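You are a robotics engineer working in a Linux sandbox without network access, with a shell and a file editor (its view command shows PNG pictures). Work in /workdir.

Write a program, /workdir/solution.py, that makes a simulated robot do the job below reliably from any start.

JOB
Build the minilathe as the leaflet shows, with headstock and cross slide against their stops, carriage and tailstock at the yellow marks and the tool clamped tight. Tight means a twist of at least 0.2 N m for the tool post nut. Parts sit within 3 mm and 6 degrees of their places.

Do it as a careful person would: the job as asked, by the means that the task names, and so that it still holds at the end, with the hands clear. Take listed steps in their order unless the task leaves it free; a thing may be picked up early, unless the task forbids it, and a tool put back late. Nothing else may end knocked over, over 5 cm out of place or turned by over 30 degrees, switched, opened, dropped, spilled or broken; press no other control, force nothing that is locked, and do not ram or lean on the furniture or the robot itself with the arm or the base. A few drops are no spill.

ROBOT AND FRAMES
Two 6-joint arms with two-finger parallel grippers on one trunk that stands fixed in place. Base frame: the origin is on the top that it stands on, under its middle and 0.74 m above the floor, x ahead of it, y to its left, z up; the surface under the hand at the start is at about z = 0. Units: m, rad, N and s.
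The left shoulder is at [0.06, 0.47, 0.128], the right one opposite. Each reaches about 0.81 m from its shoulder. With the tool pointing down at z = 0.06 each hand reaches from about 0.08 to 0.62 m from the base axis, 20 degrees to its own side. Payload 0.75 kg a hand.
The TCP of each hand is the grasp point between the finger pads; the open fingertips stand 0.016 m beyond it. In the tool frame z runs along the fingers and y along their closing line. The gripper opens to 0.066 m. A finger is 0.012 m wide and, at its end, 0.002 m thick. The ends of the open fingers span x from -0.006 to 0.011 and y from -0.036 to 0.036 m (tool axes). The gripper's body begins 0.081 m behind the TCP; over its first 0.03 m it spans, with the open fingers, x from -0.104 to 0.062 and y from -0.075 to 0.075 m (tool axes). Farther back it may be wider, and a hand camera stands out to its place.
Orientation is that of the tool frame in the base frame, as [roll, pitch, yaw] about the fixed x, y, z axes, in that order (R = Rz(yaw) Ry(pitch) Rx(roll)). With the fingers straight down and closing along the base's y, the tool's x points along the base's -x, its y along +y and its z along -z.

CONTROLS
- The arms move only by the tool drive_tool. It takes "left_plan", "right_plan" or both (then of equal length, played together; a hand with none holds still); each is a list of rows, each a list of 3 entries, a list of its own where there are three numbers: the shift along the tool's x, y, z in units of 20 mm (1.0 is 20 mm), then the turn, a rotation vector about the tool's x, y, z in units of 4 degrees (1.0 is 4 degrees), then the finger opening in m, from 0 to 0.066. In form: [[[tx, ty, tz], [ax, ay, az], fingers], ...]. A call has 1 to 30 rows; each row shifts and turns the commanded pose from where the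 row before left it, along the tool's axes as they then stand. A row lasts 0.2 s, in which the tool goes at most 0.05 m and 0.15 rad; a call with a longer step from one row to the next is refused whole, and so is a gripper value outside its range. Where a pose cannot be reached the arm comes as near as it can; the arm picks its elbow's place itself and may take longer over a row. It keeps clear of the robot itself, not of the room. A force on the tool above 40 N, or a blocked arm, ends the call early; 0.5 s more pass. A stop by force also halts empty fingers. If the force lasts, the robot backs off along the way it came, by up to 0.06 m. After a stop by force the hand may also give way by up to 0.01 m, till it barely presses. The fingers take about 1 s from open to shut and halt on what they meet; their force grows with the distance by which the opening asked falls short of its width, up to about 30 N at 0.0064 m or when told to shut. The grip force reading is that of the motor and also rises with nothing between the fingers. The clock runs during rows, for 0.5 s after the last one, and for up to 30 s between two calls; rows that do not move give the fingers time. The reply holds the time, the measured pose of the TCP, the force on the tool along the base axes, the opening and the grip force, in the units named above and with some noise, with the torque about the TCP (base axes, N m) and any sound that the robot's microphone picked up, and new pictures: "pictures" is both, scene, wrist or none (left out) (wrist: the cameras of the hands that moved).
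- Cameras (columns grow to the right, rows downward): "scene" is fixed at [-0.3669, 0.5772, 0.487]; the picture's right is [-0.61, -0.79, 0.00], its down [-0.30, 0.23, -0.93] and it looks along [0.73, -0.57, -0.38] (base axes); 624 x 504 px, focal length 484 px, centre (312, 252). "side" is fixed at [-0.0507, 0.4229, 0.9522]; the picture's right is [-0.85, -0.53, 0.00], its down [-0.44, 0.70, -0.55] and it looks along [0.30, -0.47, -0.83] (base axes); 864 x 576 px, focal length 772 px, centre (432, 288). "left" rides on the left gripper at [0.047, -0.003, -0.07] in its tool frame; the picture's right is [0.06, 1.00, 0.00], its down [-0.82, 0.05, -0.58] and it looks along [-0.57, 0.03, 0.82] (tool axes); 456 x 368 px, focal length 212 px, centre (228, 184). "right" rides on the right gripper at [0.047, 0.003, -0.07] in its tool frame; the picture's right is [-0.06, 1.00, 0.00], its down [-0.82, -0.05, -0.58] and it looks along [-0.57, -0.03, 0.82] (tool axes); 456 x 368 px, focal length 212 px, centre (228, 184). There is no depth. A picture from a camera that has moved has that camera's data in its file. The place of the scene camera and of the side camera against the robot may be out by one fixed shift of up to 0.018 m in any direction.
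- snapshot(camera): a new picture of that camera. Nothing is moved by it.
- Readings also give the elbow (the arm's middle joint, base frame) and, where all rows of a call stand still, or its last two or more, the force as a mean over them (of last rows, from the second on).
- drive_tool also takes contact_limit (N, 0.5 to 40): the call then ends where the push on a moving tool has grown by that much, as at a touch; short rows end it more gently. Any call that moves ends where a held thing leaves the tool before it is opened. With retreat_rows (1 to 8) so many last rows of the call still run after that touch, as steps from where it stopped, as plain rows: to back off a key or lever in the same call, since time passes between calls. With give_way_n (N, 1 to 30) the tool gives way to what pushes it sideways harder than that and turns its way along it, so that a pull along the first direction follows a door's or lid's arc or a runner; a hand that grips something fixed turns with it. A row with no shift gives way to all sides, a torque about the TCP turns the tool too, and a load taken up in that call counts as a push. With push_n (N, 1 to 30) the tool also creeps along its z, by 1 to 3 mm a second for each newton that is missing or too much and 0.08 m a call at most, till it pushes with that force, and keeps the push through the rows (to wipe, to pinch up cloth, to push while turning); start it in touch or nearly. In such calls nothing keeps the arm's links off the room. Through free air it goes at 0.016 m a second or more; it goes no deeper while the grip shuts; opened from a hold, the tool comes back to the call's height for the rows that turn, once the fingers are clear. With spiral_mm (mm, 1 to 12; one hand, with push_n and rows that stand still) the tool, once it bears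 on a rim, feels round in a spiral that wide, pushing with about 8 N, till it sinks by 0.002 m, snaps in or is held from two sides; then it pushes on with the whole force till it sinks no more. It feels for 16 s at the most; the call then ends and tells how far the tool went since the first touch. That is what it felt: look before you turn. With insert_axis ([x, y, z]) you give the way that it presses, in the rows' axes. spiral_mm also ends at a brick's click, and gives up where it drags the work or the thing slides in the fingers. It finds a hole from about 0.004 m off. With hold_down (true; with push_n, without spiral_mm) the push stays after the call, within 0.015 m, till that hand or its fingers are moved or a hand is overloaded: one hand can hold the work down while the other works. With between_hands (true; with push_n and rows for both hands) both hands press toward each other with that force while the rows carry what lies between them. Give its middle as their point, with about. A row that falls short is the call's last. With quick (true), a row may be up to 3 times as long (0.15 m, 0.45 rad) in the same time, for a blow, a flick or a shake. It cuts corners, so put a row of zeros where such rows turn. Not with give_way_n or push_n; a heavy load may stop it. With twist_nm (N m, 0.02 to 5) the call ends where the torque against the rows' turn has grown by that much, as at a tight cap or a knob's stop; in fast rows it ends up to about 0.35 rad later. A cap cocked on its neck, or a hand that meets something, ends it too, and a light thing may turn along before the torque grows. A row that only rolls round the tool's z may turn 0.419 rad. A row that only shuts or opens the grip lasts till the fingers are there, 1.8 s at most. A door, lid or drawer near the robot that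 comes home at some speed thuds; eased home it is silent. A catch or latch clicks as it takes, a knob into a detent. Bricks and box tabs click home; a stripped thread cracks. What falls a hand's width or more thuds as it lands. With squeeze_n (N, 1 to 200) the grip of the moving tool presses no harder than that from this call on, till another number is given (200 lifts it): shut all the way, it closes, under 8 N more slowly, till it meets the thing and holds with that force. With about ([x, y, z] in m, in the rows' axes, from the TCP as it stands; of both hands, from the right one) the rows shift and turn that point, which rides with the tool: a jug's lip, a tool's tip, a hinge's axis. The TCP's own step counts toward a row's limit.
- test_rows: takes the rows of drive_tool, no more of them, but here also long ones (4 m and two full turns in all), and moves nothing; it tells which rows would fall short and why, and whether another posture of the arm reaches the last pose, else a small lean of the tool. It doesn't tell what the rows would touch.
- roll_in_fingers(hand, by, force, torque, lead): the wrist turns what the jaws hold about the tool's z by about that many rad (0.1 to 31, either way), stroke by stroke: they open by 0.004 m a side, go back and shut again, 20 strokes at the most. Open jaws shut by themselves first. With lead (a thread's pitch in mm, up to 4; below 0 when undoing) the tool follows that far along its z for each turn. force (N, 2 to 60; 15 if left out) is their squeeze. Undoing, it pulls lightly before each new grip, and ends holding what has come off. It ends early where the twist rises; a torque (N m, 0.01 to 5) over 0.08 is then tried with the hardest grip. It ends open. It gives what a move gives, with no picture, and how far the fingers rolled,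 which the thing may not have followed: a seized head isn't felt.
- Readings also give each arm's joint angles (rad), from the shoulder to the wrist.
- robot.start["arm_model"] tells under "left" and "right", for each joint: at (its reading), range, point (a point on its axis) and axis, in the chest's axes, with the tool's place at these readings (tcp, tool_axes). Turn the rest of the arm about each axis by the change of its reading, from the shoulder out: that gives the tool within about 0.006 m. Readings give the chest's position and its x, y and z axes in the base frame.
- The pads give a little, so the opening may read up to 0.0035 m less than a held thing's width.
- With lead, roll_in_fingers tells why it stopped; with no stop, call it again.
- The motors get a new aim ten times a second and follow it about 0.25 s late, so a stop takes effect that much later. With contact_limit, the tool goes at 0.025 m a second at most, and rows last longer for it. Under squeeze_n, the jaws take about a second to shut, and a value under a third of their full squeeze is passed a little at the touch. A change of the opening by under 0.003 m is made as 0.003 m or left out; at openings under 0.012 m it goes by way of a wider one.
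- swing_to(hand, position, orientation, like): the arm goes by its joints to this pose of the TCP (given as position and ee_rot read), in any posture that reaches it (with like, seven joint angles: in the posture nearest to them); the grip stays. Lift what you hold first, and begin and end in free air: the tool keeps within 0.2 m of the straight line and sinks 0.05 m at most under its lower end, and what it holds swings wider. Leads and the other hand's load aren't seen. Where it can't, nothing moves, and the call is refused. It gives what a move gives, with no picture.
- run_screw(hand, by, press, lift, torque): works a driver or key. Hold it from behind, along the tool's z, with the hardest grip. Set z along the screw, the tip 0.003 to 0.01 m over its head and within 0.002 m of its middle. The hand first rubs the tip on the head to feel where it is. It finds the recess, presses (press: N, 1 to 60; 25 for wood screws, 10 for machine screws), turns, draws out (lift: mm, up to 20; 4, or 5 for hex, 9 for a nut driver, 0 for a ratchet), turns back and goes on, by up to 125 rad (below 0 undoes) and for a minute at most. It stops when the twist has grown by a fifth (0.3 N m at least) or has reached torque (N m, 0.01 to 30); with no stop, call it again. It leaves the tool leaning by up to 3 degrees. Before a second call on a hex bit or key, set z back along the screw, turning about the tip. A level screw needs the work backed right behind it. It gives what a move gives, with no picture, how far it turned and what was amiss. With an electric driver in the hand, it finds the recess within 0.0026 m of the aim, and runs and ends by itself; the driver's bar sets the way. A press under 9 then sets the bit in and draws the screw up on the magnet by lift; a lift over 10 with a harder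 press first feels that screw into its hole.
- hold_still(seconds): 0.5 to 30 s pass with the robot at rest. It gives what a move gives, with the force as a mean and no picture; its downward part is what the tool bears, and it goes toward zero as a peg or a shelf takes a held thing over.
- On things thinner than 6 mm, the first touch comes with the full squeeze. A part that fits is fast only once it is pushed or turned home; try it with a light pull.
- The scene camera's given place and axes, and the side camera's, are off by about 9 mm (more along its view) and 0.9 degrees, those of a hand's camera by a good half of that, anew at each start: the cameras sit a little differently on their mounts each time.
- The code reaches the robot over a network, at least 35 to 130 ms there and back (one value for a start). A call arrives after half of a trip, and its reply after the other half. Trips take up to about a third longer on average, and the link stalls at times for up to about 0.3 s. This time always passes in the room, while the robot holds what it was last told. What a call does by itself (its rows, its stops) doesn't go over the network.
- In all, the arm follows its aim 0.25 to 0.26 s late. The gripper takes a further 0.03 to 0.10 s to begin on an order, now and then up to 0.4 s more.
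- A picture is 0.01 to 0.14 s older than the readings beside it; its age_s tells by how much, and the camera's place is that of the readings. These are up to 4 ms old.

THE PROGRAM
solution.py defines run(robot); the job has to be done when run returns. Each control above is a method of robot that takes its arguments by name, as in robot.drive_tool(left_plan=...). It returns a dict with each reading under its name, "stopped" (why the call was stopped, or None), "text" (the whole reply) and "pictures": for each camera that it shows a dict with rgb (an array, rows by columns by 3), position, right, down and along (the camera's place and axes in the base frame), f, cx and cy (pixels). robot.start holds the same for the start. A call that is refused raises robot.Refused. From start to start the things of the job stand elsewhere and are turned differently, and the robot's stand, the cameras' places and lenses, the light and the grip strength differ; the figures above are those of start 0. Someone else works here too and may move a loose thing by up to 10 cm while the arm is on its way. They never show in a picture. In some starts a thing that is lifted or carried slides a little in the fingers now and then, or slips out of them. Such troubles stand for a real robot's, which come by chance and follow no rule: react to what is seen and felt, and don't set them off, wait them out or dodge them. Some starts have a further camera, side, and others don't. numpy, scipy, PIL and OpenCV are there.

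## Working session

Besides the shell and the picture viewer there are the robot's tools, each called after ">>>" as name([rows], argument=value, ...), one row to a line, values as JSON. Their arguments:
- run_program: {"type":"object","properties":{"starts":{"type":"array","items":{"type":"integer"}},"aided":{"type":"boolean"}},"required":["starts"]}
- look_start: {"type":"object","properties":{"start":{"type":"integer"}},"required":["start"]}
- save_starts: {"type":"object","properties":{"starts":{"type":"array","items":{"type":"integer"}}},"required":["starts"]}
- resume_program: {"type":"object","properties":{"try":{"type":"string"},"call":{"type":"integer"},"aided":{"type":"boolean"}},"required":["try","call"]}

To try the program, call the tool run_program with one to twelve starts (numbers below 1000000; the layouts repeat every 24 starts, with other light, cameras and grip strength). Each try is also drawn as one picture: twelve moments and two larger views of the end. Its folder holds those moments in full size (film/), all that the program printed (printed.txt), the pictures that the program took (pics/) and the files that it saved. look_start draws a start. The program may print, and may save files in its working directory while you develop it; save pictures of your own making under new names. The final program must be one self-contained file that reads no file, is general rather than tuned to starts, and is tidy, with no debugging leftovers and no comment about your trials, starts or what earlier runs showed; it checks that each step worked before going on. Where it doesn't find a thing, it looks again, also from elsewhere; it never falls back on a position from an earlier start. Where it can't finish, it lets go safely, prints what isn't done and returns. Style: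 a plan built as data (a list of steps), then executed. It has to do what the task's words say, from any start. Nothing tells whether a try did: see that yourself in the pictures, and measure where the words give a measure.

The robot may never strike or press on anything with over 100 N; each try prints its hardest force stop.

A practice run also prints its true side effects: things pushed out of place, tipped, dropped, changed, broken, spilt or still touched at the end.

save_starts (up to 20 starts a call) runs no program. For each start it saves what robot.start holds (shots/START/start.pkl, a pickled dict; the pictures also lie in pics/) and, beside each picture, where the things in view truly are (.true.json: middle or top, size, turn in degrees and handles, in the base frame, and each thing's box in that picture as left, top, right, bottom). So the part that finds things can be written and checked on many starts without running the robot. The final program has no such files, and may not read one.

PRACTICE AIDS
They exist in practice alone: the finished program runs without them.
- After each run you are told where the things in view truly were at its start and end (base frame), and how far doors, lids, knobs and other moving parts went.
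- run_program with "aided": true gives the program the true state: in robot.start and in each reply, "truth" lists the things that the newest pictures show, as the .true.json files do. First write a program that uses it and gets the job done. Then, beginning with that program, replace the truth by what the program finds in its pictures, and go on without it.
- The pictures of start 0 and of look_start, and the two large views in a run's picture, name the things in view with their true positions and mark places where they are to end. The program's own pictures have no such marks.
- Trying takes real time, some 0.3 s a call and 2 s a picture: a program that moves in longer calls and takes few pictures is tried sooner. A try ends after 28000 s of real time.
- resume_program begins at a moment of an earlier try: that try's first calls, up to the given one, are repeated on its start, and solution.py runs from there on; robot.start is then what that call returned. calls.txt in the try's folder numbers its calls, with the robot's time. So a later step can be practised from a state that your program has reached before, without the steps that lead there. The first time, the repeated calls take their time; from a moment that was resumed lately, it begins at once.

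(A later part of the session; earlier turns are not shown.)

```bash
cd /workdir && cat src/c_vis.py src/d_arm.py
```

```text
from src.a_geo import *  # dev


# ---------------------------------------------------------------- fitting shapes to pictures

class Picture:
    """A camera picture with the best estimate T of the camera's pose."""

    def __init__(self, data):
        self.rgb = np.ascontiguousarray(data["rgb"], np.uint8)
        self.f, self.centre = data["f"], np.array([data["cx"], data["cy"]]) - 0.5
        axes = np.linalg.svd(np.c_[data["right"], data["down"], data["along"]])
        self.T = pose(np.array(data["position"]) * 1000, axes[0] @ axes[2])
        self.usable = np.zeros(self.rgb.shape[:2], np.uint8)
        self.usable[3:-3, 3:-3] = 1

    def project(self, points):
        """Pixels and depths of points."""
        local = (points - self.T[:3, 3]) @ self.T[:3, :3]
        return local[..., :2] / np.maximum(local[..., 2:], 1) * self.f + self.centre, local[..., 2]

    def rays(self, pixels):
        flat = (pixels - self.centre) / self.f
        return unit(flat @ self.T[:3, :2].T + self.T[:3, 2])

    def shows(self, pixels):
        height, width = self.usable.shape
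        column, row = np.clip(np.rint(pixels), 0, (width - 1, height - 1)).astype(int).T
        return self.usable[row, column].T > 0

    def may_show(self, thing):
        x, y, depth = (thing.middle - self.T[:3, 3]) @ self.T[:3, :3]
        half = self.centre / self.f
        return bool(np.all(np.abs([x, y]) - half * depth < thing.shape.radius * np.hypot(1, half)))


@dataclass(eq=False)
class Thing:
    """A shape with its pose in the frame of whatever carries it. Its play holds the steps by which it may easily move."""
    name: str
    shape: Shape
    local: np.ndarray
    carrier: "Thing" = None
    rough: bool = False
    play: np.ndarray = None

    @property
    def T(self):
        return self.carrier.T @ self.local if self.carrier else self.local

    @property
    def middle(self):
        return apply(self.T, self.shape.centre)

    @property
    def chain(self):
        """The thing, the thing that carries it, and so on."""
        return [self] + (self.carrier.chain if isinstance(self.carrier, Thing) else [])


def clearance(things, points, table=True):
    """How far points are from the nearest of the things, or the table; negative inside."""
    least = points[:, 2] if table else np.full(len(points), np.inf)
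    for thing in things:
        least = np.minimum(least, thing.shape.distance(apply(inv(thing.T), points)))
    return least


def cast(things, eye, rays):
    """Range, normal and material of what unit rays meet first: one of the things, or the table."""
    down = rays[:, 2] < -0.05
    reach = np.where(down, -eye[2] / np.minimum(rays[:, 2], -0.05), 1e4)
    normal, material = np.tile(Z, (len(rays), 1)), np.where(down, MATERIAL["table"], MATERIAL["unknown"])
    for thing in things:
        T = thing.T
        R, to_centre = T[:3, :3], apply(T, thing.shape.centre) - eye
        near = np.flatnonzero(to_centre @ to_centre - (rays @ to_centre) ** 2 < thing.shape.radius ** 2)
        if near.size:
            r, n, m = thing.shape.cast((eye - T[:3, 3]) @ R, rays[near] @ R)
            hit = r < reach[near]
            reach[near[hit]], normal[near[hit]], material[near[hit]] = r[hit], n[hit] @ R.T, m[hit]
    return reach, normal, material


def colour_steps():
    """For each pair of materials, the direction in which the colour changes; zero where it may go either way."""
    colours = np.array([colour for colour, *_ in MATERIALS.values()], np.float32)
    step = colours[None] - colours[:, None]
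    sure = norm(step) > 60
    for a, b in product(("metal", "unknown"), MATERIALS):
        if a == "unknown" or b not in ("black", "hole", "finger", "red", "blue"):
            sure[MATERIAL[a], MATERIAL[b]] = sure[MATERIAL[b], MATERIAL[a]] = False
    return unit(step) * sure[..., None]


COLOUR_STEPS = colour_steps()
MODEL_ERROR = 0.2


class Edges:
    """The edges that a thing should show in a picture, and how edge-like the picture is across each of them."""

    STEP = 0.5

    def __init__(self, picture, thing, scene, search, spacing=3.0):
        self.picture, self.thing = picture, thing
        shape, eye = thing.shape, picture.T[:3, 3]
        facing = (shape.normals @ apply(inv(thing.T), eye) > shape.offsets)[shape.sides]
        index = np.flatnonzero(np.where(shape.outline_only, facing[:, 0] ^ facing[:, 1], facing.any(1)))
        points = apply(thing.T, shape.marks[index])
        pixels, depth = picture.project(points)
        along = picture.project(points + shape.pieces[index] @ thing.T[:3, :3].T)[0] - pixels
        length = norm(along) * ((depth > 20) & picture.shows(pixels))
        spaced = np.diff(np.floor(np.cumsum(length) / spacing), prepend=0) > 0
        index, points, pixels, along = index[spaced], points[spaced], pixels[spaced], unit(along[spaced])
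        across = along[:, ::-1] * (-1, 1)

        rays = picture.rays(np.concatenate([pixels, pixels - 0.7 * across, pixels + 0.7 * across]))
        reach, normal, material = (np.stack(np.split(a, 3)) for a in cast(scene, eye, rays))
        hits = np.stack(np.split(rays, 3)) * reach[..., None]
        flush = ((normal[1] * normal[2]).sum(1) > 0.85) & (np.abs(((hits[1] - hits[2]) * normal[1]).sum(1)) < 0.6)
        keep = (reach[0] > norm(points - eye) - 0.7) & ~(flush & (material[1] == material[2]))
        keep &= picture.shows(pixels + 2 * across) & picture.shows(pixels - 2 * across)
        self.index, self.pixels, self.across = index[keep], pixels[keep], across[keep]
        self.step = COLOUR_STEPS[material[1], material[2]][keep]
        self.trust = np.where(self.step.any(1), 1.0, np.where((material[1] == material[2])[keep], 0.4, 0.7))
        self.length, self.roughness = self.trust.sum(), MODEL_ERROR * picture.f / depth[spaced][keep]
        self.offsets = np.arange(-search, search + 0.1, self.STEP)
        self.strength = self.scan(along[keep]) if keep.any() else np.zeros((0, len(self.offsets)))

    def __len__(self):
        return len(self.index)

    def scan(self, along):
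        """Between 0 and 1 at each offset across each edge: how much it looks like the expected edge."""
        offsets = np.arange(-3, len(self.offsets) + 3) * self.STEP + self.offsets[0]
        grid = self.pixels[:, None] + offsets[:, None] * self.across[:, None]
        colour = sum(cv2.remap(self.picture.rgb, (grid + side * along[:, None]).astype(np.float32), None,
                               cv2.INTER_LINEAR, borderMode=cv2.BORDER_REPLICATE) / np.float32(3) for side in (-1.3, 0, 1.3))
        change = (colour[:, 4:] + colour[:, 3:-1] - colour[:, 1:-3] - colour[:, :-4]) / 2
        size = np.where(self.step.any(1)[:, None], np.einsum("nkc,nc->nk", change, self.step), norm(change))
        before, here, after = size[:, :-2], size[:, 1:-1], size[:, 2:]
        peak = (here > before) & (here >= after) & (here > 0) & self.picture.shows(grid[:, 3:-3])
        self.places = self.offsets + self.STEP * np.clip((after - before) / np.maximum(4 * here - 2 * before - 2 * after, 1e-6), -0.5, 0.5)
        contrast = here / (8 + 0.1 * colour[:, 3:-3].mean(2))
        return peak * contrast ** 2 / (1 + contrast ** 2)

    def now(self):
        """For the present poses: the points, their offsets across the edges, and the offsets' gradients."""
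        picture = self.picture
        points = apply(self.thing.T, self.thing.shape.marks[self.index])
        pixels, depth = picture.project(points)
        slope = np.c_[self.across * picture.f, -((pixels - picture.centre) * self.across).sum(1)] / np.maximum(depth, 10)[:, None]
        return points, ((pixels - self.pixels) * self.across).sum(1), slope @ picture.T[:3, :3].T

    def match(self, offsets, width):
        """How far the likeliest edge lies from each offset, and how sure it is."""
        away = self.places - offsets[:, None]
        chance = self.strength * np.exp(-0.5 * away ** 2 / (width ** 2 + self.roughness[:, None] ** 2))
        total = chance.sum(1)
        return (chance * away).sum(1) / (total + 1e-9), self.trust * total / (total + 0.25)

    def equations(self, width):
        """Points on the edges, the gradients of their offsets, how far these are off, and their weights."""
        points, offsets, slopes = self.now()
        away, weights = self.match(offsets, width)
        return points, slopes, away, weights / ((0.3 + width) ** 2 + self.roughness ** 2) / np.hypot(1, weights.sum() / 50)

    def support(self):
        """The share of the edges that the picture bears out at the present poses."""
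        return self.match(self.now()[1], 0.7)[1].sum() / 0.8 / max(self.length, 1e-9)


def gradients(T, points, slopes):
    """How offsets with these slopes at these points change as a frame shifts and turns along its own axes."""
    return np.c_[slopes @ T[:3, :3], np.cross(points - T[:3, 3], slopes) @ T[:3, :3]]


def stepped(T, step):
    """T shifted and turned along its own axes."""
    return T @ pose(step[..., :3], rot(step[..., 3:]))


def fit(thing, pictures, others, widths, play):
    """Moves a thing, with those of the others that it carries, within a play onto their edges. Returns the edges."""
    start, total, scene = thing.local, np.zeros(6), others + [thing]
    for width in widths:
        found = [Edges(p, t, scene, np.ceil(2.5 * width + 1)) for p in pictures for t in scene if thing in t.chain]
        found = [edges for edges in found if len(edges) > 3]
        for _ in range(2):
            H, b = np.eye(6), -total
            for edges in found:
                points, slopes, away, weights = edges.equations(width)
                J = gradients(thing.T, points, slopes) @ play
                H, b = H + J.T * weights @ J, b + J.T @ (weights * away)
            total += np.linalg.solve(H, b)
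            thing.local = stepped(start, play @ total)
    return found
from src.a_geo import *  # dev


# ---------------------------------------------------------------- one arm

UPPER_ARM, FOREARM, WRIST_TO_TCP = np.array([59.55, 0, 300]), 300.0, 200.0
# The part of each joint's range that is used: elbow up, and clear of the stretched elbow and wrist.
JOINT_LOW = np.array([-75, -75, 24, -135, 8, -173]) * DEG
JOINT_HIGH = np.array([75, 68, 165, 135, 124, 173]) * DEG
FLANGE = turn(Y, 90)[:3, :3]
OPEN = 66.0
FINGERTIP = np.array([3.0, 0, 16])
# How far an aim has to lead each joint to overcome its friction; how that grows, and how the joint sags, per N m of the
# arm's own weight; and how far the joint gives per N mm of load.
DEAD_BAND = np.array([0.14, 0.19, 0.33, 0.07, 0.07, 0.2]) * DEG
BAND_GROWTH = np.array([0, 0.082, 0, 0, 0, 0]) * DEG
SAG = np.array([0, 0.14, 0.16, 0.7, 0.5, 0]) * DEG
GIVE = DEG / np.array([1800, 4500, 4300, 440, 700, 200])
# Spread of an arm's errors: joint zeros, camera mount, place and lean of the foot, flex under its own weight, and a
# rest in each joint that changes with the posture.
POSTURE_SPREAD = np.array([0.05, 0.05, 0.05, 0.1, 0.1, 0.1]) * DEG
CALIBRATION_SPREAD = np.r_[np.array([1, 0.4, 0.4, 2.5, 2.5, 2.5]) * DEG, six((0.4, 0.3, 0.7), 0.4), six((4, 4, 1.5), 0.3)[:5],
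                           np.full(3, 0.15 * DEG), POSTURE_SPREAD]


class Arm:
    """Kinematics, calibration and present state of one arm. Joint angles are as the right arm counts them."""

    def __init__(self, name, start):
        self.name = name
        self.side = side = 1 if name == "left" else -1
        self.shoulder = (np.array(start["arm_model"][name]["point"][1]) + start["chest position"]) * 1000
        self.signs = np.array([-side, 1, 1, -side, 1, -side])
        along = unit(np.array([-0.573, 0.034 * side, 0.819]))
        right = unit(np.cross([-0.817, 0.049 * side, -0.574], along))
        self.mount = pose((47.3, -2.8 * side, -70), np.c_[right, np.cross(along, right), along])
        self.calibration = np.zeros(len(CALIBRATION_SPREAD))
        self.read(start)
        self.aim, self.trim, self.anchored, self.fingers, self.load = self.q, np.zeros(6), False, OPEN, 0
        self.parked = self.station(0, 300, 0, 0, 480)

    def frames(self, q):
        """Tool pose as the motors tell it, with a point on each joint's axis and the axes."""
        R = rot(q[..., None] * np.array([Z, Y, Y, X, Y, X]) - np.outer(np.arange(6) == 2, Y * np.pi / 2))
        for joint in range(1, 6):
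            R[..., joint, :, :] = R[..., joint - 1, :, :] @ R[..., joint, :, :]
        elbow = self.shoulder + R[..., 1, :, :] @ UPPER_ARM
        wrist = elbow + R[..., 2, :, 0] * FOREARM
        points = np.stack(np.broadcast_arrays(self.shoulder, self.shoulder, elbow, wrist, wrist, wrist), -2)
        axes = transposed(R)[..., np.arange(6), (2, 1, 1, 0, 1, 0), :]
        return pose(wrist + WRIST_TO_TCP * R[..., 5, :, 0], R[..., 5, :, :] @ FLANGE), points, axes

    def jacobian(self, q, about=(0, 0, 0)):
        """How a point given in the tool's frame shifts, and the tool turns, with each joint."""
        T, points, axes = self.frames(q)
        return transposed(np.concatenate([np.cross(axes, apply(T, about)[..., None, :] - points), axes], -1))

    def weight_torque(self, q):
        """Torque of the arm's own weight on each joint, N m."""
        T, points, axes = self.frames(q)
        shoulder, elbow, wrist = np.moveaxis(points[..., 1:4, :], -2, 0)
        centres = np.stack([0.3 * shoulder + 0.7 * elbow, (elbow + wrist) / 2, apply(T, (-10, 0, -110))], -2)
        levers = (centres[..., None, :, :] - points[..., None, :]) / 1000
        torques = 7.7 * (levers[..., 0] * axes[..., 1:2] - levers[..., 1] * axes[..., :1])
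        return (torques * (np.arange(6)[:, None] <= (1, 2, 5))).sum(-1)

    def errors(self, q, calibration):
        """What has to be added to the joint readings, and the pose that takes the told foot to the true one."""
        c, zero = calibration, 0 * calibration[..., :1]
        flex = np.concatenate([zero, zero, c[..., 17:20], zero], -1) * self.weight_torque(q)
        foot = nudge(pose(self.shoulder), np.concatenate([c[..., 12:17], zero], -1)) @ pose(-self.shoulder)
        return c[..., :6] + c[..., 20:] + flex, foot

    def tool(self, q=None, calibration=None):
        """True pose of the tool."""
        q = self.q if q is None else q
        offsets, foot = self.errors(q, self.calibration if calibration is None else calibration)
        return foot @ self.frames(q + offsets)[0]

    def eye(self, calibration=None):
        """True pose of the hand camera in the tool's frame."""
        error = (self.calibration if calibration is None else calibration)[..., 6:12]
        return nudge(pose(FINGERTIP), error) @ pose(-FINGERTIP) @ self.mount

    def camera(self, q=None, calibration=None):
        return self.tool(q, calibration) @ self.eye(calibration)

    @property
    def T(self):
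        """What the hand holds is placed against its camera."""
        return self.camera()

    def solve(self, T, exact=True):
        """Joint readings at which the tool is truly at T; not a number where the arm can't get there."""
        T = inv(self.errors(self.q, self.calibration)[1]) @ T
        x, y, z = np.moveaxis(T[..., :3, 3] - WRIST_TO_TCP * T[..., :3, 2] - self.shoulder, -1, 0)
        out, upper, kink = np.hypot(x, y), norm(UPPER_ARM), np.arctan2(UPPER_ARM[0], UPPER_ARM[2])
        reach, waist = np.clip(np.hypot(out, z), 20, upper + FOREARM - 0.1), np.arctan2(y, x)
        shoulder = np.arctan2(out, z) - kink - np.arccos((upper ** 2 + reach ** 2 - FOREARM ** 2) / (2 * upper * reach))
        elbow = np.pi + kink - np.arccos((upper ** 2 + FOREARM ** 2 - reach ** 2) / (2 * upper * FOREARM))
        forearm = rot(Z * waist[..., None]) @ rot(Y * (shoulder + elbow - np.pi / 2)[..., None])
        M = transposed(forearm) @ T[..., :3, :3] @ FLANGE.T
        q = np.stack([waist, shoulder, elbow, np.arctan2(M[..., 1, 0], -M[..., 2, 0]),
                      np.arccos(np.clip(M[..., 0, 0], -1, 1)), np.arctan2(M[..., 0, 1], M[..., 0, 2])], -1)
        q = q - self.errors(q if exact else self.q, self.calibration)[0]
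        return np.where(((q > JOINT_LOW) & (q < JOINT_HIGH)).all(-1)[..., None], q, np.nan)

    def station(self, waist, reach, roll, tilt=15, height=415):
        """A posture with the wrist at a reach and height, turned toward the other arm by the waist, and the tool down."""
        return self.solve(shift(*self.shoulder[:2]) @ turn(Z, -self.side * waist) @ shift(reach, 0, height) @ turn(Z, roll)
                          @ turn(Y, 180 + tilt) @ shift(0, 0, WRIST_TO_TCP))

    def read(self, reply):
        """Takes the readings of a reply; the fine position reading sharpens the coarse joint angles."""
        name = self.name
        q = np.array(reply[name + "_joint angles"])[[0, 1, 3, 4, 5, 6]] * self.signs
        told = pose(np.array(reply[name + "_position"]) * 1000, Rotation.from_euler("xyz", reply[name + "_ee_rot"]).as_matrix())
        weights = 1 / six(0.07, 0.06)
        J = self.jacobian(q) * weights[:, None]
        self.q = q + np.linalg.solve(J.T @ J + np.eye(6) / 0.0006 ** 2, J.T @ (gap(self.frames(q)[0], told) * weights))
        self.width = reply[name + "_gripper_width"] * 1000

    def aims(self, postures, push=(0, 0, 0), about=(0, 0, 0)):
        """The aims that take the joints through postures against their friction, pushing with a point of the tool."""
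        change = np.diff(postures, axis=0, prepend=[self.q])
        lead = np.sign(change) * (np.abs(change) > 0.02 * DEG)
        loads = np.asarray(push) @ self.jacobian(postures, about)[:, :3] + self.load * self.jacobian(postures, FINGERTIP)[:, 2]
        weight = self.weight_torque(postures)
        return postures - SAG * weight - self.trim + (DEAD_BAND + BAND_GROWTH * np.abs(weight)) * lead + GIVE * loads, lead[-1]

    def rows(self, aims):
        """Rows that lead the commanded pose through joint aims, and the aim that each row ends at."""
        path = [self.aim]
        for aim in aims:
            count = excess = 1
            while excess >= 1:
                count = int(np.ceil(count * excess))
                part = np.linspace(path[-1], aim, count + 1)
                poses = self.frames(part)[0]
                steps = gap(poses[:-1], poses[1:])
                excess = max(norm(steps[:, :3]).max() / 42, norm(steps[:, 3:]).max() / 0.14)
            path += list(part[1:])
        poses = self.frames(np.array(path))[0]
        steps = inv(poses[:-1]) @ poses[1:]
        return [[(s[:3, 3] / 20).tolist(), (rotvec(s) / (4 * DEG)).tolist(), self.fingers / 1000] for s in steps], path[1:]
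```

```bash
cd /workdir && cat src/g_world.py src/h_plan.py
```

```text
from src.f_find import *  # dev


# ---------------------------------------------------------------- what is where

LEAST_SUPPORT = 0.3


def play(spread, frame=np.eye(4)):
    """The play of a thing that may move by a spread along the axes of a frame, which is given in its own."""
    R = frame[:3, :3]
    return np.block([[R, np.tensordot(frame[:3, 3], CROSS, 1) @ R], [0 * R, R]]) * spread


def play_in_hand(grip):
    """The play of a part that the tool holds at a pose in the part's frame."""
    return play(six((1.0, 0.3, 1.0), (1, 2.5, 1)), grip)


FIXED, LEVEL, LYING = play(six(0, 0)), play(six((2, 2, 0), (0, 0, 1))), play(six(1.5, 3))


class World:
    """The known things and the arms' errors, all kept up to date from pictures by one Kalman filter."""

    def __init__(self, arms, covariance):
        size = len(CALIBRATION_SPREAD)
        self.slots = {arm: slice(n * size, (n + 1) * size) for n, arm in enumerate(arms)}
        self.postures = {arm: arm.q + np.pi for arm in arms}
        self.covariance, self.things = covariance, []

    def put(self, thing, T, play, carrier=None):
        """Starts afresh on a thing, at a pose that is known to within its play."""
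        if thing not in self.slots:
            self.slots[thing] = slice(len(self.covariance), len(self.covariance) + 6)
            self.covariance = np.pad(self.covariance, (0, 6))
        if thing not in self.things:
            self.things.append(thing)
        self.covariance[self.slots[thing]] = self.covariance[:, self.slots[thing]] = 0
        thing.carrier, thing.local, thing.play = carrier, inv(carrier.T) @ T if carrier else T, play
        self.loosen(thing, 1)

    def loosen(self, thing, share):
        """Allows for a thing's having moved by a share of its play."""
        self.covariance[self.slots[thing], self.slots[thing]] += share ** 2 * thing.play @ thing.play.T

    def follow(self, picture, thing):
        """Looks within a thing's play for a pose that a picture bears out clearly better. Returns whether there is one."""
        start = best = thing.local
        others = [t for t in self.things if t is not thing and picture.may_show(t)]
        slack = thing.play * (norm(thing.play.T) > 1 if len(thing.chain) > 1 else 1)

        def worth(widths, share):
            return sum(e.length * (e.support() - 0.62) for e in fit(thing, [picture], others, widths, share * slack))

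        least = max(worth([1], 0), 0) + 7
        for size in np.linspace(0, 4, 12):
            thing.local = stepped(start, slack @ RANDOM.normal(size=6) * size)
            gain = worth((6, 3, 1.5, 0.8), 3)
            if gain > least and np.abs(np.linalg.pinv(slack) @ gap(np.eye(4), inv(start) @ thing.local)).max() < 8:
                best, least = thing.local, gain
        thing.local = best
        if best is not start:
            self.put(thing, thing.T, thing.play, thing.carrier)
        return best is not start

    def change_posture(self, arm, q):
        """The part of an arm's errors that goes with its posture fades as it moves."""
        kept = np.exp(-0.02 - norm(q - self.postures[arm]) / (40 * DEG))
        slot = slice(self.slots[arm].stop - 6, self.slots[arm].stop)
        self.postures[arm], arm.calibration = q, np.r_[arm.calibration[:-6], kept * arm.calibration[-6:]]
        self.covariance[slot] *= kept
        self.covariance[:, slot] *= kept
        self.covariance[slot, slot] += (1 - kept ** 2) * np.diag(POSTURE_SPREAD ** 2)

    def jacobian(self, picture, thing, points, slopes):
        """How offsets across a thing's edges change with the filter's state."""
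        J = np.zeros((len(points), len(self.covariance)))
        for link in thing.chain:
            J[:, self.slots[link]] = gradients(link.T, points, slopes)
        if thing.chain[-1].carrier is not picture.arm:
            J[:, self.slots[picture.arm]] = -gradients(picture.T, points, slopes) @ picture.sway
        return J

    def see(self, picture, things):
        """Corrects the state by some things' edges in a picture. Returns the support and the length of each one's edges."""
        arm = picture.arm
        self.change_posture(arm, picture.q)
        scene = [t for t in self.things if picture.may_show(t)]
        things = [t for t in things if t in scene]
        before, calibration = {t: t.local for t in self.things}, arm.calibration

        def move(step):
            arm.calibration = calibration + step[self.slots[arm]]
            picture.T = arm.camera(picture.q)
            for thing, local in before.items():
                thing.local = stepped(local, step[self.slots[thing]])

        def doubt(edges):
            points, _, slopes = edges.now()
            J = self.jacobian(picture, edges.thing, points, slopes)
            return np.clip(np.sqrt((J @ self.covariance * J).sum(1).mean()), 1.3, 6)

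        def settle(found, widths, step):
            for share in (0, 0, 0.3, 0.6, 1, 1):
                H, b = 0 * self.covariance, 0 * step
                for edges, width in zip(found, widths):
                    points, slopes, away, weights = edges.equations(width ** (1 - share) * 0.7 ** share)
                    J = self.jacobian(picture, edges.thing, points, slopes)
                    H, b = H + J.T * weights @ J, b + J.T @ (weights * away)
                covariance = np.linalg.solve(np.eye(len(H)) + self.covariance @ H, self.covariance)
                step = covariance @ (b + H @ step)
                move(step)
            return step, covariance

        zero, support = np.zeros(len(self.covariance)), {}
        move(zero)
        first = [e for e in (Edges(picture, t, scene, 14) for t in things) if e.length > 8]
        while True:
            step, covariance = settle(first, [doubt(e) for e in first], zero)
            found = [Edges(picture, e.thing, scene, 4) if np.abs(e.now()[1]).max() > 2.5 else e for e in first]
            if found != first:
                step, covariance = settle([e for e in found if len(e)], np.ones(len(found)), step)
            support.update((e.thing, (e.support(), e.length)) for e in found)
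            if all(support[e.thing][0] > LEAST_SUPPORT for e in first):
                self.covariance = (covariance + covariance.T) / 2
                return support
            first = [e for e in first if support[e.thing][0] > LEAST_SUPPORT]
            move(zero)
from src.g_world import *  # dev


# ---------------------------------------------------------------- keeping clear

def skin(solids, spacing):
    """Points spread over the surfaces of solids."""
    points = []
    for solid in solids:
        first, second = np.split(solid.corners, 2)
        for ring in np.linspace(first, second, int(norm(second - first).max() / spacing) + 2):
            for a, b in zip(ring, np.roll(ring, 1, 0)):
                points += list(np.linspace(a, b, int(norm(b - a) / spacing) + 1, endpoint=False))
        points += [(corner + end.mean(0)) / 2 for end in (first, second) for corner in end]
    points = np.array(points)
    return points[np.unique(np.rint(points / (0.2 * spacing)), axis=0, return_index=True)[1]]


FINGER_SKIN, HAND_SKIN = skin(fingers(0.02)[:4], 10), skin(HAND + fingers(OPEN)[4:], 26)
FINGER_CORNERS, HAND_CORNERS = Shape(*fingers(0.02)[:4]).corners, Shape(*HAND).corners
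AMPLE = 30.0


@cache
def part_skin(shape):
    return skin(shape.solids, 12)


def opened(points, opening):
    """Points on the shut fingers, at an opening."""
    return points + np.outer(np.sign(points[:, 1]), Y) * opening / 2


def hand_skin(opening):
    """Points on the hand in the tool's frame, and the margin that each one keeps."""
    tips = opened(FINGER_SKIN, opening)
    return np.r_[tips, HAND_SKIN], np.r_[(FINGERTIP[2] - tips[:, 2]) / 30, np.full(len(HAND_SKIN), 5)]


def room(things, points, margins=0.0, table=True):
    """For each set of points: the least gap between balls round them and the things, up to AMPLE."""
    flat, margins = points.reshape(-1, 3), np.broadcast_to(margins, points.shape[:-1]).ravel()
    bottom = flat[:, 2] - margins
    least = np.minimum(bottom, AMPLE) if table else np.full(len(flat), AMPLE)
    low, high = flat.min(0) - margins.max() - AMPLE, flat.max(0) + margins.max() + AMPLE
    for thing in things:
        T = thing.T
        corners = apply(T, thing.shape.corners)
        first, last = corners.min(0), corners.max(0)
        if np.all((last > low) & (first < high)):
            near = np.flatnonzero(bottom < last[2] + AMPLE)
            near = near[np.maximum(first - flat[near], flat[near] - last).max(1) - margins[near] < least[near]]
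            least[near] = np.minimum(least[near], thing.shape.distance(apply(inv(T), flat[near])) - margins[near])
    return least.reshape(points.shape[:-1]).min(-1)


def arm_room(arm, q, opening, things, held=None):
    """The least gap between the things and an arm, with what it holds, in each of several postures."""
    _, joints, axes = arm.frames(q)
    shoulder, elbow, wrist = np.moveaxis(joints[:, 1:4], 1, 0)
    bend = shoulder + (rot(-UPPER_ARM[0] / UPPER_ARM[2] * axes[:, 1]) @ (elbow - shoulder)[..., None])[..., 0]
    links = np.moveaxis(np.r_[np.linspace(shoulder, bend, 7)[4:], np.linspace(elbow, wrist, 8)], 0, 1)
    points, margins = hand_skin(opening)
    if held:
        points = np.r_[points, apply(arm.eye() @ held.local, part_skin(held.shape))]
        margins = np.pad(margins, (0, len(points) - len(margins)))
    return room(things, np.concatenate([links, apply(arm.tool(q), points)], 1), np.r_[np.linspace(52, 40, 11), margins])


def duration(arm, first, second):
    """Roughly how many rows an arm takes from one posture to another."""
    change = np.abs(second - first)
    return np.maximum(norm(change * (450, 450, 350, 150, 200, 0)) / 42, norm(change) / 0.14)


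def route(arm, goal, things, held=None):
    """Closely spaced postures that lead an arm clear of the things to a goal, and the room at each; or None."""
    start, tight = arm.q, np.inf
    between = np.array([start, (start + goal) / 2, goal])
    raised = arm.solve(moved(arm.tool(between)[:, None], np.outer((25, 60, 120, 200), Z))).reshape(-1, 6)
    leant = (between[:, None] + np.array([(0, -15, 0, 0, 0, 0), (0, -20, -15, 0, 25, 0)]) * DEG).reshape(-1, 6)
    for scattered in (0, 40):
        tried = np.linspace(start, goal, scattered) + RANDOM.normal(size=(scattered, 6)) * 20 * DEG - np.array([0, 15, 0, 0, 0, 0]) * DEG
        nodes = np.r_[raised[np.isfinite(raised[:, 0])], leant, tried, [arm.parked]]
        nodes = np.r_[[start, goal], np.clip(nodes, JOINT_LOW, JOINT_HIGH)]
        gaps = arm_room(arm, nodes, arm.fingers, things, held)
        tight = min(4, gaps[:2].min() - 1)
        nodes = nodes[(gaps > 10) | (np.arange(len(nodes)) < 2)]
        costs, legs = duration(arm, nodes[:, None], nodes) + 1, {}
        for _ in range(150):
            lengths, before = shortest_path(costs, indices=0, return_predecessors=True)
            if not np.isfinite(lengths[1]):
                break
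            pairs = [(before[1], 1)]
            while pairs[0][0]:
                pairs.insert(0, (before[pairs[0][0]], pairs[0][0]))
            fresh = [pair for pair in pairs if pair not in legs]
            if not fresh:
                return tuple(np.concatenate(part) for part in zip(*map(legs.get, pairs)))
            for i, j in fresh:
                postures = np.linspace(nodes[i], nodes[j], int(2 * costs[i, j]) + 1)[1:]
                gaps = arm_room(arm, postures, arm.fingers, things, held)
                legs[i, j] = postures, gaps
                low = np.maximum(100 - arm.frames(postures)[0][:, 2, 3], 0)
                costs[i, j] += (((AMPLE - gaps) / 12) ** 2 + (low / 40) ** 2).sum() if gaps.min() > tight else np.inf
    return None


def viewpoint(arm, spot, distance, things, earlier):
    """A posture from which the camera has a free view of a spot between the fingers, unlike earlier views; or None."""
    leans = [turn(rot(Z * way * DEG) @ X, tilt) for tilt in (18, 36) for way in range(0, 360, 45)] + [shift()]
    tools = pose(spot) @ np.array(leans)[:, None] @ turn(Z, np.arange(0, 360, 30)) @ turn(Y, 180) @ shift(5, 0, -distance)
    q = arm.solve(tools.reshape(-1, 4, 4))
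    q = q[np.isfinite(q[:, 0])]
    eyes = arm.camera(q)[:, :3, 3]
    sights = unit(eyes - spot)
    novelty = np.min([norm(sights - unit(eye - spot)) for eye in earlier] + [np.full(len(q), 1.3)], 0)
    around = spot + 15 * VIEWS[::15]
    for n in np.argsort(strain(q) + duration(arm, arm.q, q) / 25 - 6 * novelty + 4 * np.abs(sights[:, 2] - 0.7))[:60]:
        others = [thing for thing in things if norm(thing.middle - spot) > 20]
        free = cast(others, eyes[n], unit(around - eyes[n]))[0] > norm(around - eyes[n]) - 30
        if free.mean() > 0.8 and arm_room(arm, q[n:n + 1], OPEN, things)[0] > 14:
            return q[n]
    return None


# ---------------------------------------------------------------- choosing grips

STAND_OFF, LIFT, PICK_GAP, RELEASE_GAP, REGRIP_COST = 40, 30, 5, 3, 6


@dataclass(eq=False)
class Grip:
    """The tool's pose in a part's frame."""
    T: np.ndarray
    width: float
    cost: float = 0


@dataclass
class Place:
    """The poses through which a held part comes to rest, or backwards, through which it's taken away."""
    path: np.ndarray
    gap: float
    cost: float = 0
    kind: str = "rest"
    short: float = 0


@cache
def grips(name):
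    """All the ways to grip a part without touching it elsewhere."""
    shape, found = SHAPES[name], []
    for rank, (axis, width, middle, depths) in enumerate(PINCHES[name]):
        for side, depth in product(SIDES, depths):
            other = np.roll(axis, 1)
            poses = (pose(middle, np.c_[np.cross(side * axis, other), side * axis, other]) @ turn(Y, np.arange(0, 360, 15))
                     @ shift(0 if name == "nut" else -2.5, 0, depth - FINGERTIP[2]))
            points, margins = hand_skin(width + 2 * RELEASE_GAP)
            clear = room([Thing(name, shape, shift())], apply(poses, points), margins, table=False) > 0.5
            found += [Grip(T, width, rank + 0.7 * (depth < depths[0])) for T in poses[clear]]
    return found


def symmetries(name, flips=False):
    """The turns that leave a part as it is."""
    shape = SHAPES[name]
    turns = turn(Z, np.arange(0, 360, 15 if shape.round else 180 if name == "stop" else 360))
    return np.r_[turns, turns @ pose(2 * shape.centre) @ turn(X, 180)] if flips and name == "ring" else turns


def from_above(T, height=LIFT):
    return moved(T, np.outer((height, height / 3, 0), Z))


def rests(part, things, ups):
    """Places where a part can be set down on the free table with one of some axes up."""
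    places, spots = [], np.c_[even_points(260) * (440, 760) + (90, -440), np.full(260, 6)]
    free = clearance(things, spots, table=False)
    for rank, up in enumerate(ups):
        T = next(T for T in BOX_TURNS if (T[:3, :3] @ up)[2] > 0.9) @ pose(-part.shape.centre)
        corners = apply(T, part.shape.corners)
        spare = free - norm(corners[:, :2]).max()
        chosen = np.flatnonzero(spare > 10)[:60]
        for n, yaw in product(chosen, np.arange(0, 360, 30)):
            rest = shift(*spots[n, :2], -corners[:, 2].min()) @ turn(Z, yaw + 7 * n) @ T
            places.append(Place(from_above(rest), PICK_GAP, 0.7 * rank + 8 / spare[n]))
    return places


def strain(q):
    """A cost for joints near the ends of their ranges."""
    return 2 * np.exp(-np.minimum(q - JOINT_LOW, JOINT_HIGH - q) / (7 * DEG)).sum(-1)


def rough_costs(arms, places, choices):
    """For each place, and each arm with each grip: a lower bound of the cost of holding the part there."""
    tools = np.array([place.path[-1] for place in places])[:, None] @ np.array([grip.T for grip in choices])
    corners = np.array([np.r_[HAND_CORNERS, opened(FINGER_CORNERS, grip.width + 2 * RELEASE_GAP)] for grip in choices])
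    above = np.einsum("pgi,gci->pgc", tools[..., 2, :3], corners, optimize=True).min(-1) + tools[..., 2, 3] > 0.5
    costs = np.full((len(arms),) + above.shape, np.inf)
    for arm, cost in zip(arms, costs):
        stretch = norm(apply(tools, -WRIST_TO_TCP * Z) - arm.shoulder) / (norm(UPPER_ARM) + FOREARM)
        near = above & (stretch < 1)
        cost[near] = (np.nan_to_num(strain(arm.solve(tools[near], exact=False)), nan=np.inf)
                      + 3.5 * (1 + tools[near][:, 2, 2]) + 2 * stretch[near] ** 6)
    return np.hstack(costs + [grip.cost for grip in choices]) + [[place.cost] for place in places]


def blur(arm, grip, part, things, picture):
    """How far a gripped part's origin could be off without the hand's camera showing it, in pictures like a given one."""
    view = copy(picture)
    view.arm, view.width, view.usable, view.T = arm, grip.width, picture.usable.copy(), part.T @ grip.T @ arm.eye()
    view.mask_fingers()
    edges, steps = Edges(view, part, [part] + [thing for thing in things if view.may_show(thing)], 0), play_in_hand(grip.T)
    points, _, slopes = edges.now()
    J = gradients(part.T, points, slopes) @ steps
    return np.sqrt(np.trace(steps[:3] @ np.linalg.solve(np.eye(6) + J.T * edges.trust @ J / np.hypot(1, edges.length / 50), steps[:3].T)))


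def further_cost(arm, grip, place, part, things, picture):
    """What a place costs beyond the rough cost: for tight room and strain along the hand's way, and for a poor view."""
    tools = place.path @ grip.T
    tools = np.r_[tools, tools[-1] @ pose(np.outer((0, 0.2, 0.5, 1), -STAND_OFF * Z))]
    q = arm.solve(tools)
    if not np.abs(np.diff(q, axis=0)).max() < 25 * DEG or (place.kind == "screw" and tools[-1, 2, 2] > -0.995):
        return np.inf
    count = len(place.path)
    least = min(arm_room(arm, q[:count], grip.width, things).min(), arm_room(arm, q[count:], grip.width + 2 * place.gap, things).min())
    if least < 0.4:
        return np.inf
    seen = blur(arm, grip, Thing(part.name, part.shape, place.path[-1]), things, picture)
    return strain(q).max() - strain(q[count - 1]) + 4 / least + (1 if place.kind == "rest" else 4) * max(seen - 0.25, 0)


def cheapest(picks, seats, stops):
    """Rows and columns of the cheapest way from a pick to a seat in cost tables, with up to two stops to change grip."""
    values = [seats.min(0)]
    for _ in range(2 if len(stops) else 0):
        onward = (stops + values[-1]).min(1)[:, None]
        values.append(np.minimum(values[0], REGRIP_COST + (stops + onward).min(0)))
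    totals = picks.min(0) + values[-1]
    column = totals.argmin()
    chain = [(picks[:, column].argmin(), column)]
    while values.pop()[column] < seats[:, column].min():
        onward = stops + values[-1]
        row = (stops[:, column] + onward.min(1)).argmin()
        chain += [(len(picks) + len(seats) + row, column), (len(picks) + len(seats) + row, onward[row].argmin())]
        column = chain[-1][1]
    return chain + [(len(picks) + seats[:, column].argmin(), column)], totals.min()


@dataclass
class Move:
    """One arm takes a part at one place and brings it to another."""
    arm: Arm
    grip: Grip
    source: Place
    target: Place
    cost: float


def plan_move(arms, part, sources, targets, things, picture, holding=None):
    """The first move of the cheapest way to bring a part to one of the targets, or None. Holding is an arm and its grip."""
    choices = grips(part.name) + ([holding[1]] if holding else [])
    places, ends = sources + targets, [len(sources), len(sources) + len(targets)]
    costs, checked, best = rough_costs(arms, places, choices), set(), None
    holds = list(product(arms, choices))
    if holding:
        costs[:ends[0]] = np.inf
        costs[0, holds.index(holding)] = 0
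        checked.add((0, holds.index(holding)))
    for ups in ([], RESTS[part.name][:1], RESTS[part.name][1:]):
        if ups and sources[0].kind != "slot":
            more = rests(part, things, ups)
            rough = rough_costs(arms, more, choices)
            useful = np.flatnonzero(np.isfinite(rough).any(1))
            places, costs = places + [more[row] for row in useful], np.r_[costs, rough[useful]]
        for patience in np.arange(0.3, 25, 0.03):
            chain, bound = cheapest(*np.split(costs, ends))
            if bound == np.inf or (best and best.cost < bound + patience):
                break
            for row, column in chain:
                if (row, column) not in checked and bound < np.inf:
                    extra = further_cost(*holds[column], places[row], part, things, picture)
                    costs[row, column], bound = costs[row, column] + extra, bound + extra
                    checked.add((row, column))
            if bound < (best.cost if best else np.inf):
                best = Move(*holds[chain[0][1]], places[chain[0][0]], places[chain[1][0]], bound)
        STATS.append(round(patience / .03))  # dev
        if best and best.cost < REGRIP_COST * (4 if ups else 2):
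            break
    return best


STATS = []  # dev
```

```bash
cd /workdir && cat src/i_steps.py src/j_rig.py
```

```text
from src.h_plan import *  # dev


# ---------------------------------------------------------------- the leaflet's steps

@dataclass(eq=False)
class Step:
    """A part goes to its seat on another along a way, which is given in the other's frame, from a depth before the seat.

    Its kind is "stop" or "mark" where it slides in a slot to one of these, "shaft" where it's pushed home sideways,
    "drop" where it's lowered, and "screw" for the nut. A step isn't backed if a push would slide the other part away.
    The approach leads from before the opening out into free air.
    """
    part: str
    onto: str
    seat: np.ndarray
    way: np.ndarray
    depth: float
    kind: str
    backed: bool = True
    approach: tuple = (0, 0, LIFT)

    @property
    def slides(self):
        return self.kind in ("stop", "mark")

    @property
    def lead(self):
        """The point of the part that enters first."""
        return self.way * (SHAPES[self.part].solids[0].corners @ self.way).max() * self.slides

    @property
    def play(self):
        return play(six(0.3 + (2.5 if self.slides else 1.2) * np.abs(self.way @ self.seat[:3, :3]), 0.7))

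    @property
    def hold(self):
        """How far the part has to be in to stay there when it's let go."""
        return min(self.depth / 2, 28 if self.kind != "drop" else 3)

    def pose_at(self, part, onto, short=0.0):
        """The part's pose a distance short of its seat, turned as near to its present pose as its symmetry allows."""
        twins = onto.T @ moved(self.seat, -short * self.way) @ symmetries(self.part)
        T = twins[norm(gap(twins, part.T)[:, 3:]).argmin()]
        return T @ turn(Z, rotvec(inv(T) @ part.T)[2] / DEG * part.shape.round)

    def errors(self, part, onto):
        """How far a part is short of its seat, its leading point off to the side, and by what angle it's turned."""
        seat, way = self.pose_at(part, onto), onto.T[:3, :3] @ self.way
        off = apply(part.T, self.lead) - apply(seat, self.lead)
        return -off @ way, off - (off @ way) * way, norm(gap(seat, part.T)[3:])

    def has_entered(self, part, onto, by=2):
        short, aside, angle = self.errors(part, onto)
        return -40 < short < self.depth - by and norm(aside) < 4 and angle < 12 * DEG


PLAN = [
    Step("headstock", "bed", shift(-99.3, 0, 44), -X, 260, "stop"),
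    Step("gear", "headstock", shift(-25, 0, SPINDLE_HEIGHT) @ turn(Y, -90), X, 15.1, "shaft", backed=False),
    Step("chuck", "headstock", shift(25, 0, SPINDLE_HEIGHT) @ turn(Y, 90), -X, 14.8, "shaft"),
    Step("motor", "headstock", shift(0, 0, 55.9), -Z, 9.5, "drop"),
    Step("guard", "bed", shift(-136.8, 0, 10.1), -Z, 10, "drop", approach=(-32, 0, 12)),
    Step("carriage", "bed", shift(6, 0, 44.1), -X, 151.8, "mark"),
    Step("slide", "carriage", shift(0, -13.8, 15.9), Y, 75.6, "stop"),
    Step("post", "slide", shift(0, -12, 9.9), -Z, 29.6, "drop"),
    Step("tool", "post", shift(-9.9, -2, 3.9), -Z, 4.8, "drop"),
    Step("ring", "post", shift(0, 0, 11.9), -Z, 17.7, "drop"),
    Step("nut", "ring", shift(0, 0, 7.8), -Z, 9.9, "screw"),
    Step("tailstock", "bed", shift(96, 0, 44.1), -X, 61.7, "mark"),
    Step("centre", "tailstock", shift(7, 0, SPINDLE_HEIGHT) @ turn(Y, -90), X, 28.8, "shaft", backed=False),
    Step("stop", "bed", shift(144.3, 0, 10.1), -Z, 10, "drop"),
    Step("wheel", "slide", shift(0, -49.9, 4.7) @ turn(X, 90), Y, 14.8, "shaft"),
    Step("wheel", "tailstock", shift(22, 0, SPINDLE_HEIGHT) @ turn(Y, 90), -X, 14.4, "shaft", backed=False),
]
LINE_UP = 5


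def way_home(thing):
    """The shift that would bring a mounted thing to its place, by its own slot and those of the parts that carry it."""
    total = np.zeros(3)
    for link, step in product(thing.chain[:-1], PLAN):
        if step.slides and step.part == link.name:
            short = step.errors(link, link.carrier)[0]
            total += link.carrier.T[:3, :3] @ step.way * (max(short, 0) if step.kind == "stop" else short)
    return total


def seat_places(step, onto, start=None):
    """The ways onto a seat: all the way in, or in a slot also part way, from outside or from a distance in the slot."""
    first = step.depth + LINE_UP if start is None else start
    ends = [0]
    if step.slides:
        ends += [end for end in np.arange(step.depth - 50, 10, -35) if end < first - 20]
    places = []
    for end in ends:
        distances = np.linspace(first, end, int(abs(first - end) / 25) + 2)
        path = onto.T @ moved(step.seat, -np.outer(distances, step.way))
        if start is None:
            path = np.r_[moved(path[0], np.outer((1, 0.65, 0.3), onto.T[:3, :3] @ step.approach)), path]
        cost = (REGRIP_COST + end / 50) * (end > 0)
        places += [Place(path @ twin, RELEASE_GAP, cost, step.kind, end) for twin in symmetries(step.part)]
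    return places
from src.i_steps import *  # dev
import pickle, time  # dev
np.set_printoptions(precision=2, suppress=True, linewidth=190)  # dev


# ---------------------------------------------------------------- moving and looking

class Trouble(Exception):
    """Something didn't go as expected; the step is taken up again from how things then stand."""


# The stations of the survey: turns of the waist, and for each in turn the reaches and rolls of the hand.
SURVEY = {"right": (2, 24, 46, 68), "left": (26, 47, 68)}
SWEEPS = ((310, 165), (310, 0), (460, 80), (460, -90)), ((460, -165), (460, 0), (310, -80), (310, 90))
# Where on the table each large thing is looked for: ranges of x and y, and the greatest turn.
FIXTURES = {"leaflet": ((440, 640), (-240, 100), 12), "bed": ((60, 500), (-400, 140), 180),
            "left tray": ((180, 460), (60, 300), 24), "right tray": ((180, 460), (-560, -300), 24),
            "back tray": ((360, 560), (-340, -20), 24)}
SCENERY = ("room", "leaflet", "robot")


class Rig:
    """The robot in its world: moves the arms, takes pictures and finds things."""

    def __init__(self, robot):
        self.robot, self.world = robot, None
        self.arms = [Arm(name, robot.start) for name in SURVEY]
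        self.picture, self.support = None, {}
        self.log, self.time, self.calls, self.tag = [], 0, 0, ""  # dev

    def note(self, *words):  # dev
        print(f"{self.time:6.0f} c{self.calls} p{len(self.log)}", *words, flush=True)  # dev

    def s(self, *things):  # dev
        return " ".join("%.2f/%.0f" % self.support.get(t, (0, 0)) for t in things)  # dev

    def held(self, arm):
        return next((thing for thing in self.world.things if thing.carrier is arm), None)

    def obstacles(self, *but):
        return [thing for thing in self.world.things if thing not in but and not isinstance(thing.carrier, Arm)]

    def drive(self, arm, postures, look=True, learn=0.4, **push):
        """Takes an arm through postures, a row or more to each. Returns the picture at the end, if asked to look."""
        aims, lead = arm.aims(np.array(postures), **push)
        rows, aims = arm.rows(np.r_[aims, aims[-1:]])
        for first in range(0, len(rows), 30):
            last = min(first + 30, len(rows))
            options = {"pictures": "wrist"} if look and last == len(rows) else {}
            reply = self.robot.drive_tool(**{arm.name + "_plan": rows[first:last]}, **options)
            self.time, self.calls = reply["time"], self.calls + 1  # dev
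            arm.read(reply)
            arm.aim = aims[last - 1]
            if reply["stopped"] or "out of reach" in reply["text"]:
                self.note("STOP", reply["stopped"], reply["text"][-400:])  # dev
                arm.aim, arm.anchored = arm.q, False
                raise Trouble(f"the {arm.name} arm stopped short")
        self.last = dict(goal=postures[-1], lead=lead, trim=arm.trim, aim=arm.aim, learn=learn, push=push, force=reply[arm.name + "_force"], truth=reply.get("truth"))  # dev
        if "sound" in reply["text"] or "heard" in reply["text"]: self.note("SOUND", reply["text"][-200:])  # dev
        arm.trim = np.clip(arm.trim + learn * (arm.q - postures[-1]) * np.abs(lead), -1.5 * DEG, 1.5 * DEG)
        if look:
            self.picture = HandPicture(arm, reply["pictures"][arm.name])
            return self.see(self.picture)

    def doubt(self, thing, expected=FAIR_SUPPORT):
        """By how many edge marks the last picture falls short of an expected support for a thing."""
        support, length = self.support.get(thing, (0, 0))
        return (expected - support) * length

    def see(self, picture):
        """Brings the world up to date by a picture, following things that have been shifted a little."""
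        if self.world:
            picture.mask_fingers()
            watched = [thing for thing in self.world.things if thing.name not in SCENERY and not thing.rough]
            self.support = self.world.see(picture, watched)
            for thing in sorted(self.support, key=self.doubt, reverse=True)[:2]:
                movers = [thing] + [link for link in thing.chain[1:] if link.carrier]
                before = [link.T for link in movers], self.support[thing]  # dev
                if self.doubt(thing) > 3 and any(self.world.follow(picture, link) for link in movers):
                    self.support = self.world.see(picture, watched)
                    self.note("  followed", thing.name, np.round(before[1], 2), self.s(thing), *(gap(T, link.T) / six(1, 1) for T, link in zip(before[0], movers)))  # dev
        self.log.append(dict(self.last, tag=self.tag, call=self.calls, time=self.time, arm=picture.arm.name, q=picture.q, width=picture.width, T=picture.T, tool=picture.arm.tool(), calibration=picture.arm.calibration, mount=picture.arm.mount, f=picture.f, jpg=cv2.imencode(".jpg", picture.rgb, [cv2.IMWRITE_JPEG_QUALITY, 96, cv2.IMWRITE_JPEG_SAMPLING_FACTOR, cv2.IMWRITE_JPEG_SAMPLING_FACTOR_444])[1], things=[(t.name, t.T, getattr(t.carrier, "name", None), self.support.get(t)) for t in self.world.things] if self.world else []))  # dev
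        return picture

    def anchor(self, arm):
        """Makes the robot's own aim for an arm the one that is kept here."""
        T = arm.frames(arm.aim)[0]
        try:
            reply = self.robot.swing_to(hand=arm.name, position=(T[:3, 3] / 1000).tolist(),
                                        orientation=Rotation.from_matrix(T[:3, :3]).as_euler("xyz").tolist())
        except self.robot.Refused:
            self.note("anchor refused")  # dev
            return
        self.calls += 1  # dev
        arm.read(reply)
        arm.anchored = True

    def go(self, arm, goal, look=True):
        """Moves an arm round the things to a posture, slowly where it comes near them; the other arm waits aside."""
        if not np.isfinite(goal).all():
            raise Trouble(f"the {arm.name} arm can't reach")
        for other in self.arms:
            if other is not arm and norm(other.q - other.parked) > 8 * DEG and goal is not arm.parked:
                self.go(other, other.parked, look=False)
        found = route(arm, goal, self.obstacles(), self.held(arm))
        if not found:
            raise Trouble(f"the {arm.name} arm has no free way")
        postures, gaps = np.r_[[arm.q], found[0]], found[1]
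        rows = np.r_[0, np.cumsum(duration(arm, postures[:-1], postures[1:]) / np.clip(gaps / AMPLE, 0.3, 0.95))]
        times = np.r_[np.arange(0.5, rows[-1] - 0.8), max(rows[-1] - 0.3, 0), rows[-1]]
        postures = np.transpose([np.interp(times, rows, joint) for joint in postures.T])
        picture = self.drive(arm, postures, look and arm.anchored, learn=0.25)
        if not arm.anchored:
            self.anchor(arm)
            picture = self.drive(arm, [goal], look)
        return picture

    def shift_to(self, arm, T, look=True, **options):
        """Moves the tool straight to a nearby pose."""
        start = arm.tool()
        change = gap(start, T)
        count = int(max(norm(change[:3]) / 9, norm(change[3:]) / (3 * DEG))) + 1
        postures = arm.solve(nudge(start, np.outer(np.arange(1, count + 1) / count, change)))
        if not np.isfinite(postures).all():
            raise Trouble(f"the {arm.name} arm can't reach")
        return self.drive(arm, postures, look, **options)

    def set_fingers(self, arm, opening):
        arm.fingers = min(opening, OPEN)
        reply = self.robot.drive_tool(**{arm.name + "_plan": [[[0, 0, 0], [0, 0, 0], arm.fingers / 1000]]})
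        self.time, self.calls = reply["time"], self.calls + 1  # dev
        arm.read(reply)
        if reply["stopped"]: self.note("STOP fingers", reply["stopped"])  # dev

    def survey(self, arms, aside=0):
        """Pictures of the whole table from well above it."""
        pictures = []
        for arm in arms:
            for n, waist in enumerate(SURVEY[arm.name]):
                for reach, roll in SWEEPS[(n + bool(aside)) % 2]:
                    goal = arm.station(waist + aside, reach, roll)
                    pictures.append(self.go(arm, goal) if self.world else self.drive(arm, [goal]))
            self.go(arm, arm.parked, look=False) if self.world else self.drive(arm, [arm.parked], look=False)
        return pictures

    def explore(self):
        """Calibrates the arms and finds the room, the trays, the bed and the parts."""
        for arm in self.arms:
            self.anchor(arm)
            self.drive(arm, [arm.parked], look=False)
        pictures = self.survey(self.arms)
        self.world = world = World(self.arms, calibrate(self.arms, pictures))
        for shape, T in [(TRUNK, shift())] + [(ARM_FOOT, shift(*arm.shoulder[:2])) for arm in self.arms]:
            world.put(Thing("robot", shape, T), T, FIXED)
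        search, missing = Search(pictures, world.things), [step.part for step in PLAN]
        for name, ranges in FIXTURES.items():
            thing = find_fixture(search, name, *ranges).thing
            world.put(thing, thing.T, FIXED if name in SCENERY else LEVEL)
            search.explain(thing)
            for part, cradle in CRADLES.get(name, ()):
                T = thing.T @ cradle
                find = search.polish(part, T, search.views_of(apply(T, SHAPES[part].centre), 8))
                if find.support > FAIR_SUPPORT:
                    world.put(find.thing, find.thing.T, LYING)
                    missing.remove(part)
        self.room = find_room(search)
        world.put(self.room, self.room.T, FIXED)
        del search
        for picture in pictures:
            world.see(picture, [thing for thing in world.things if thing.name not in SCENERY])
        for picture in pictures:
            world.change_posture(picture.arm, picture.q + np.pi)
            picture.T = picture.arm.camera(picture.q)
        self.note("missing", missing)  # dev
        self.find(missing, pictures)

    def views(self, spot, distance, count):
        """Pictures of a spot from several sides."""
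        pictures = []
        for arm in sorted(self.arms, key=lambda arm: norm(arm.shoulder - spot)):
            while len(pictures) < count and not self.held(arm):
                arm.fingers = OPEN
                goal = viewpoint(arm, spot, distance, self.obstacles(), [p.T[:3, 3] for p in pictures])
                if goal is None:
                    break
                pictures.append(self.go(arm, goal))
        return pictures

    def find(self, names, pictures, around=None):
        """Looks for parts in some pictures, then closely at each place where one seems to lie. Returns those found."""
        corner = self.room.T[:2, 3]
        low, high = np.array([-20, corner[1]]), corner + (0, 965)
        if around is not None:
            low, high = np.maximum(low, around[:2] - 170), np.minimum(high, around[:2] + 170)
        search = Search(pictures, self.obstacles())
        places = find_parts(search, names, search.spots(low, high, 12 + 2 * len(names)))
        self.note("rough", [[(f.thing.name, round(f.evidence), round(float(f.support), 2)) for f in finds] for finds in places])  # dev
        places = [finds for finds in places if any(find in finds for find in share_out(places, names))]
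        rough = sorted((max(finds).thing for finds in places), key=lambda thing: (thing.middle[1] < 0, thing.middle[1]))
        backing = {thing: [pictures[n] for n in search.views_of(thing.middle, 3)] for thing in rough}
        del search
        for thing in rough:
            thing.rough = True
            self.world.put(thing, thing.T, FIXED)
        places = []
        for thing in rough:
            self.tag = "inspect " + thing.name  # dev
            close = self.views(thing.middle, 25 + thing.shape.radius, 3)
            search = Search(close + backing[thing], self.obstacles(thing))
            finds = rivals(search, thing, names, list(range(len(search.pictures))))
            if max(finds).support < CLEAR_SUPPORT:
                finds += identify(search, thing.middle, sorted(set(names)))
            places.append([find for find in finds if find.support > FAIR_SUPPORT])
            self.note("close", thing.name, thing.middle, len(close), [(f.thing.name, round(f.evidence), round(float(f.support), 2)) for f in finds])  # dev
        self.world.things = [thing for thing in self.world.things if thing not in rough]
        found = [find.thing for find in share_out(places, names)]
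        for thing in found:
            self.world.put(thing, thing.T, LYING)
        return found
```

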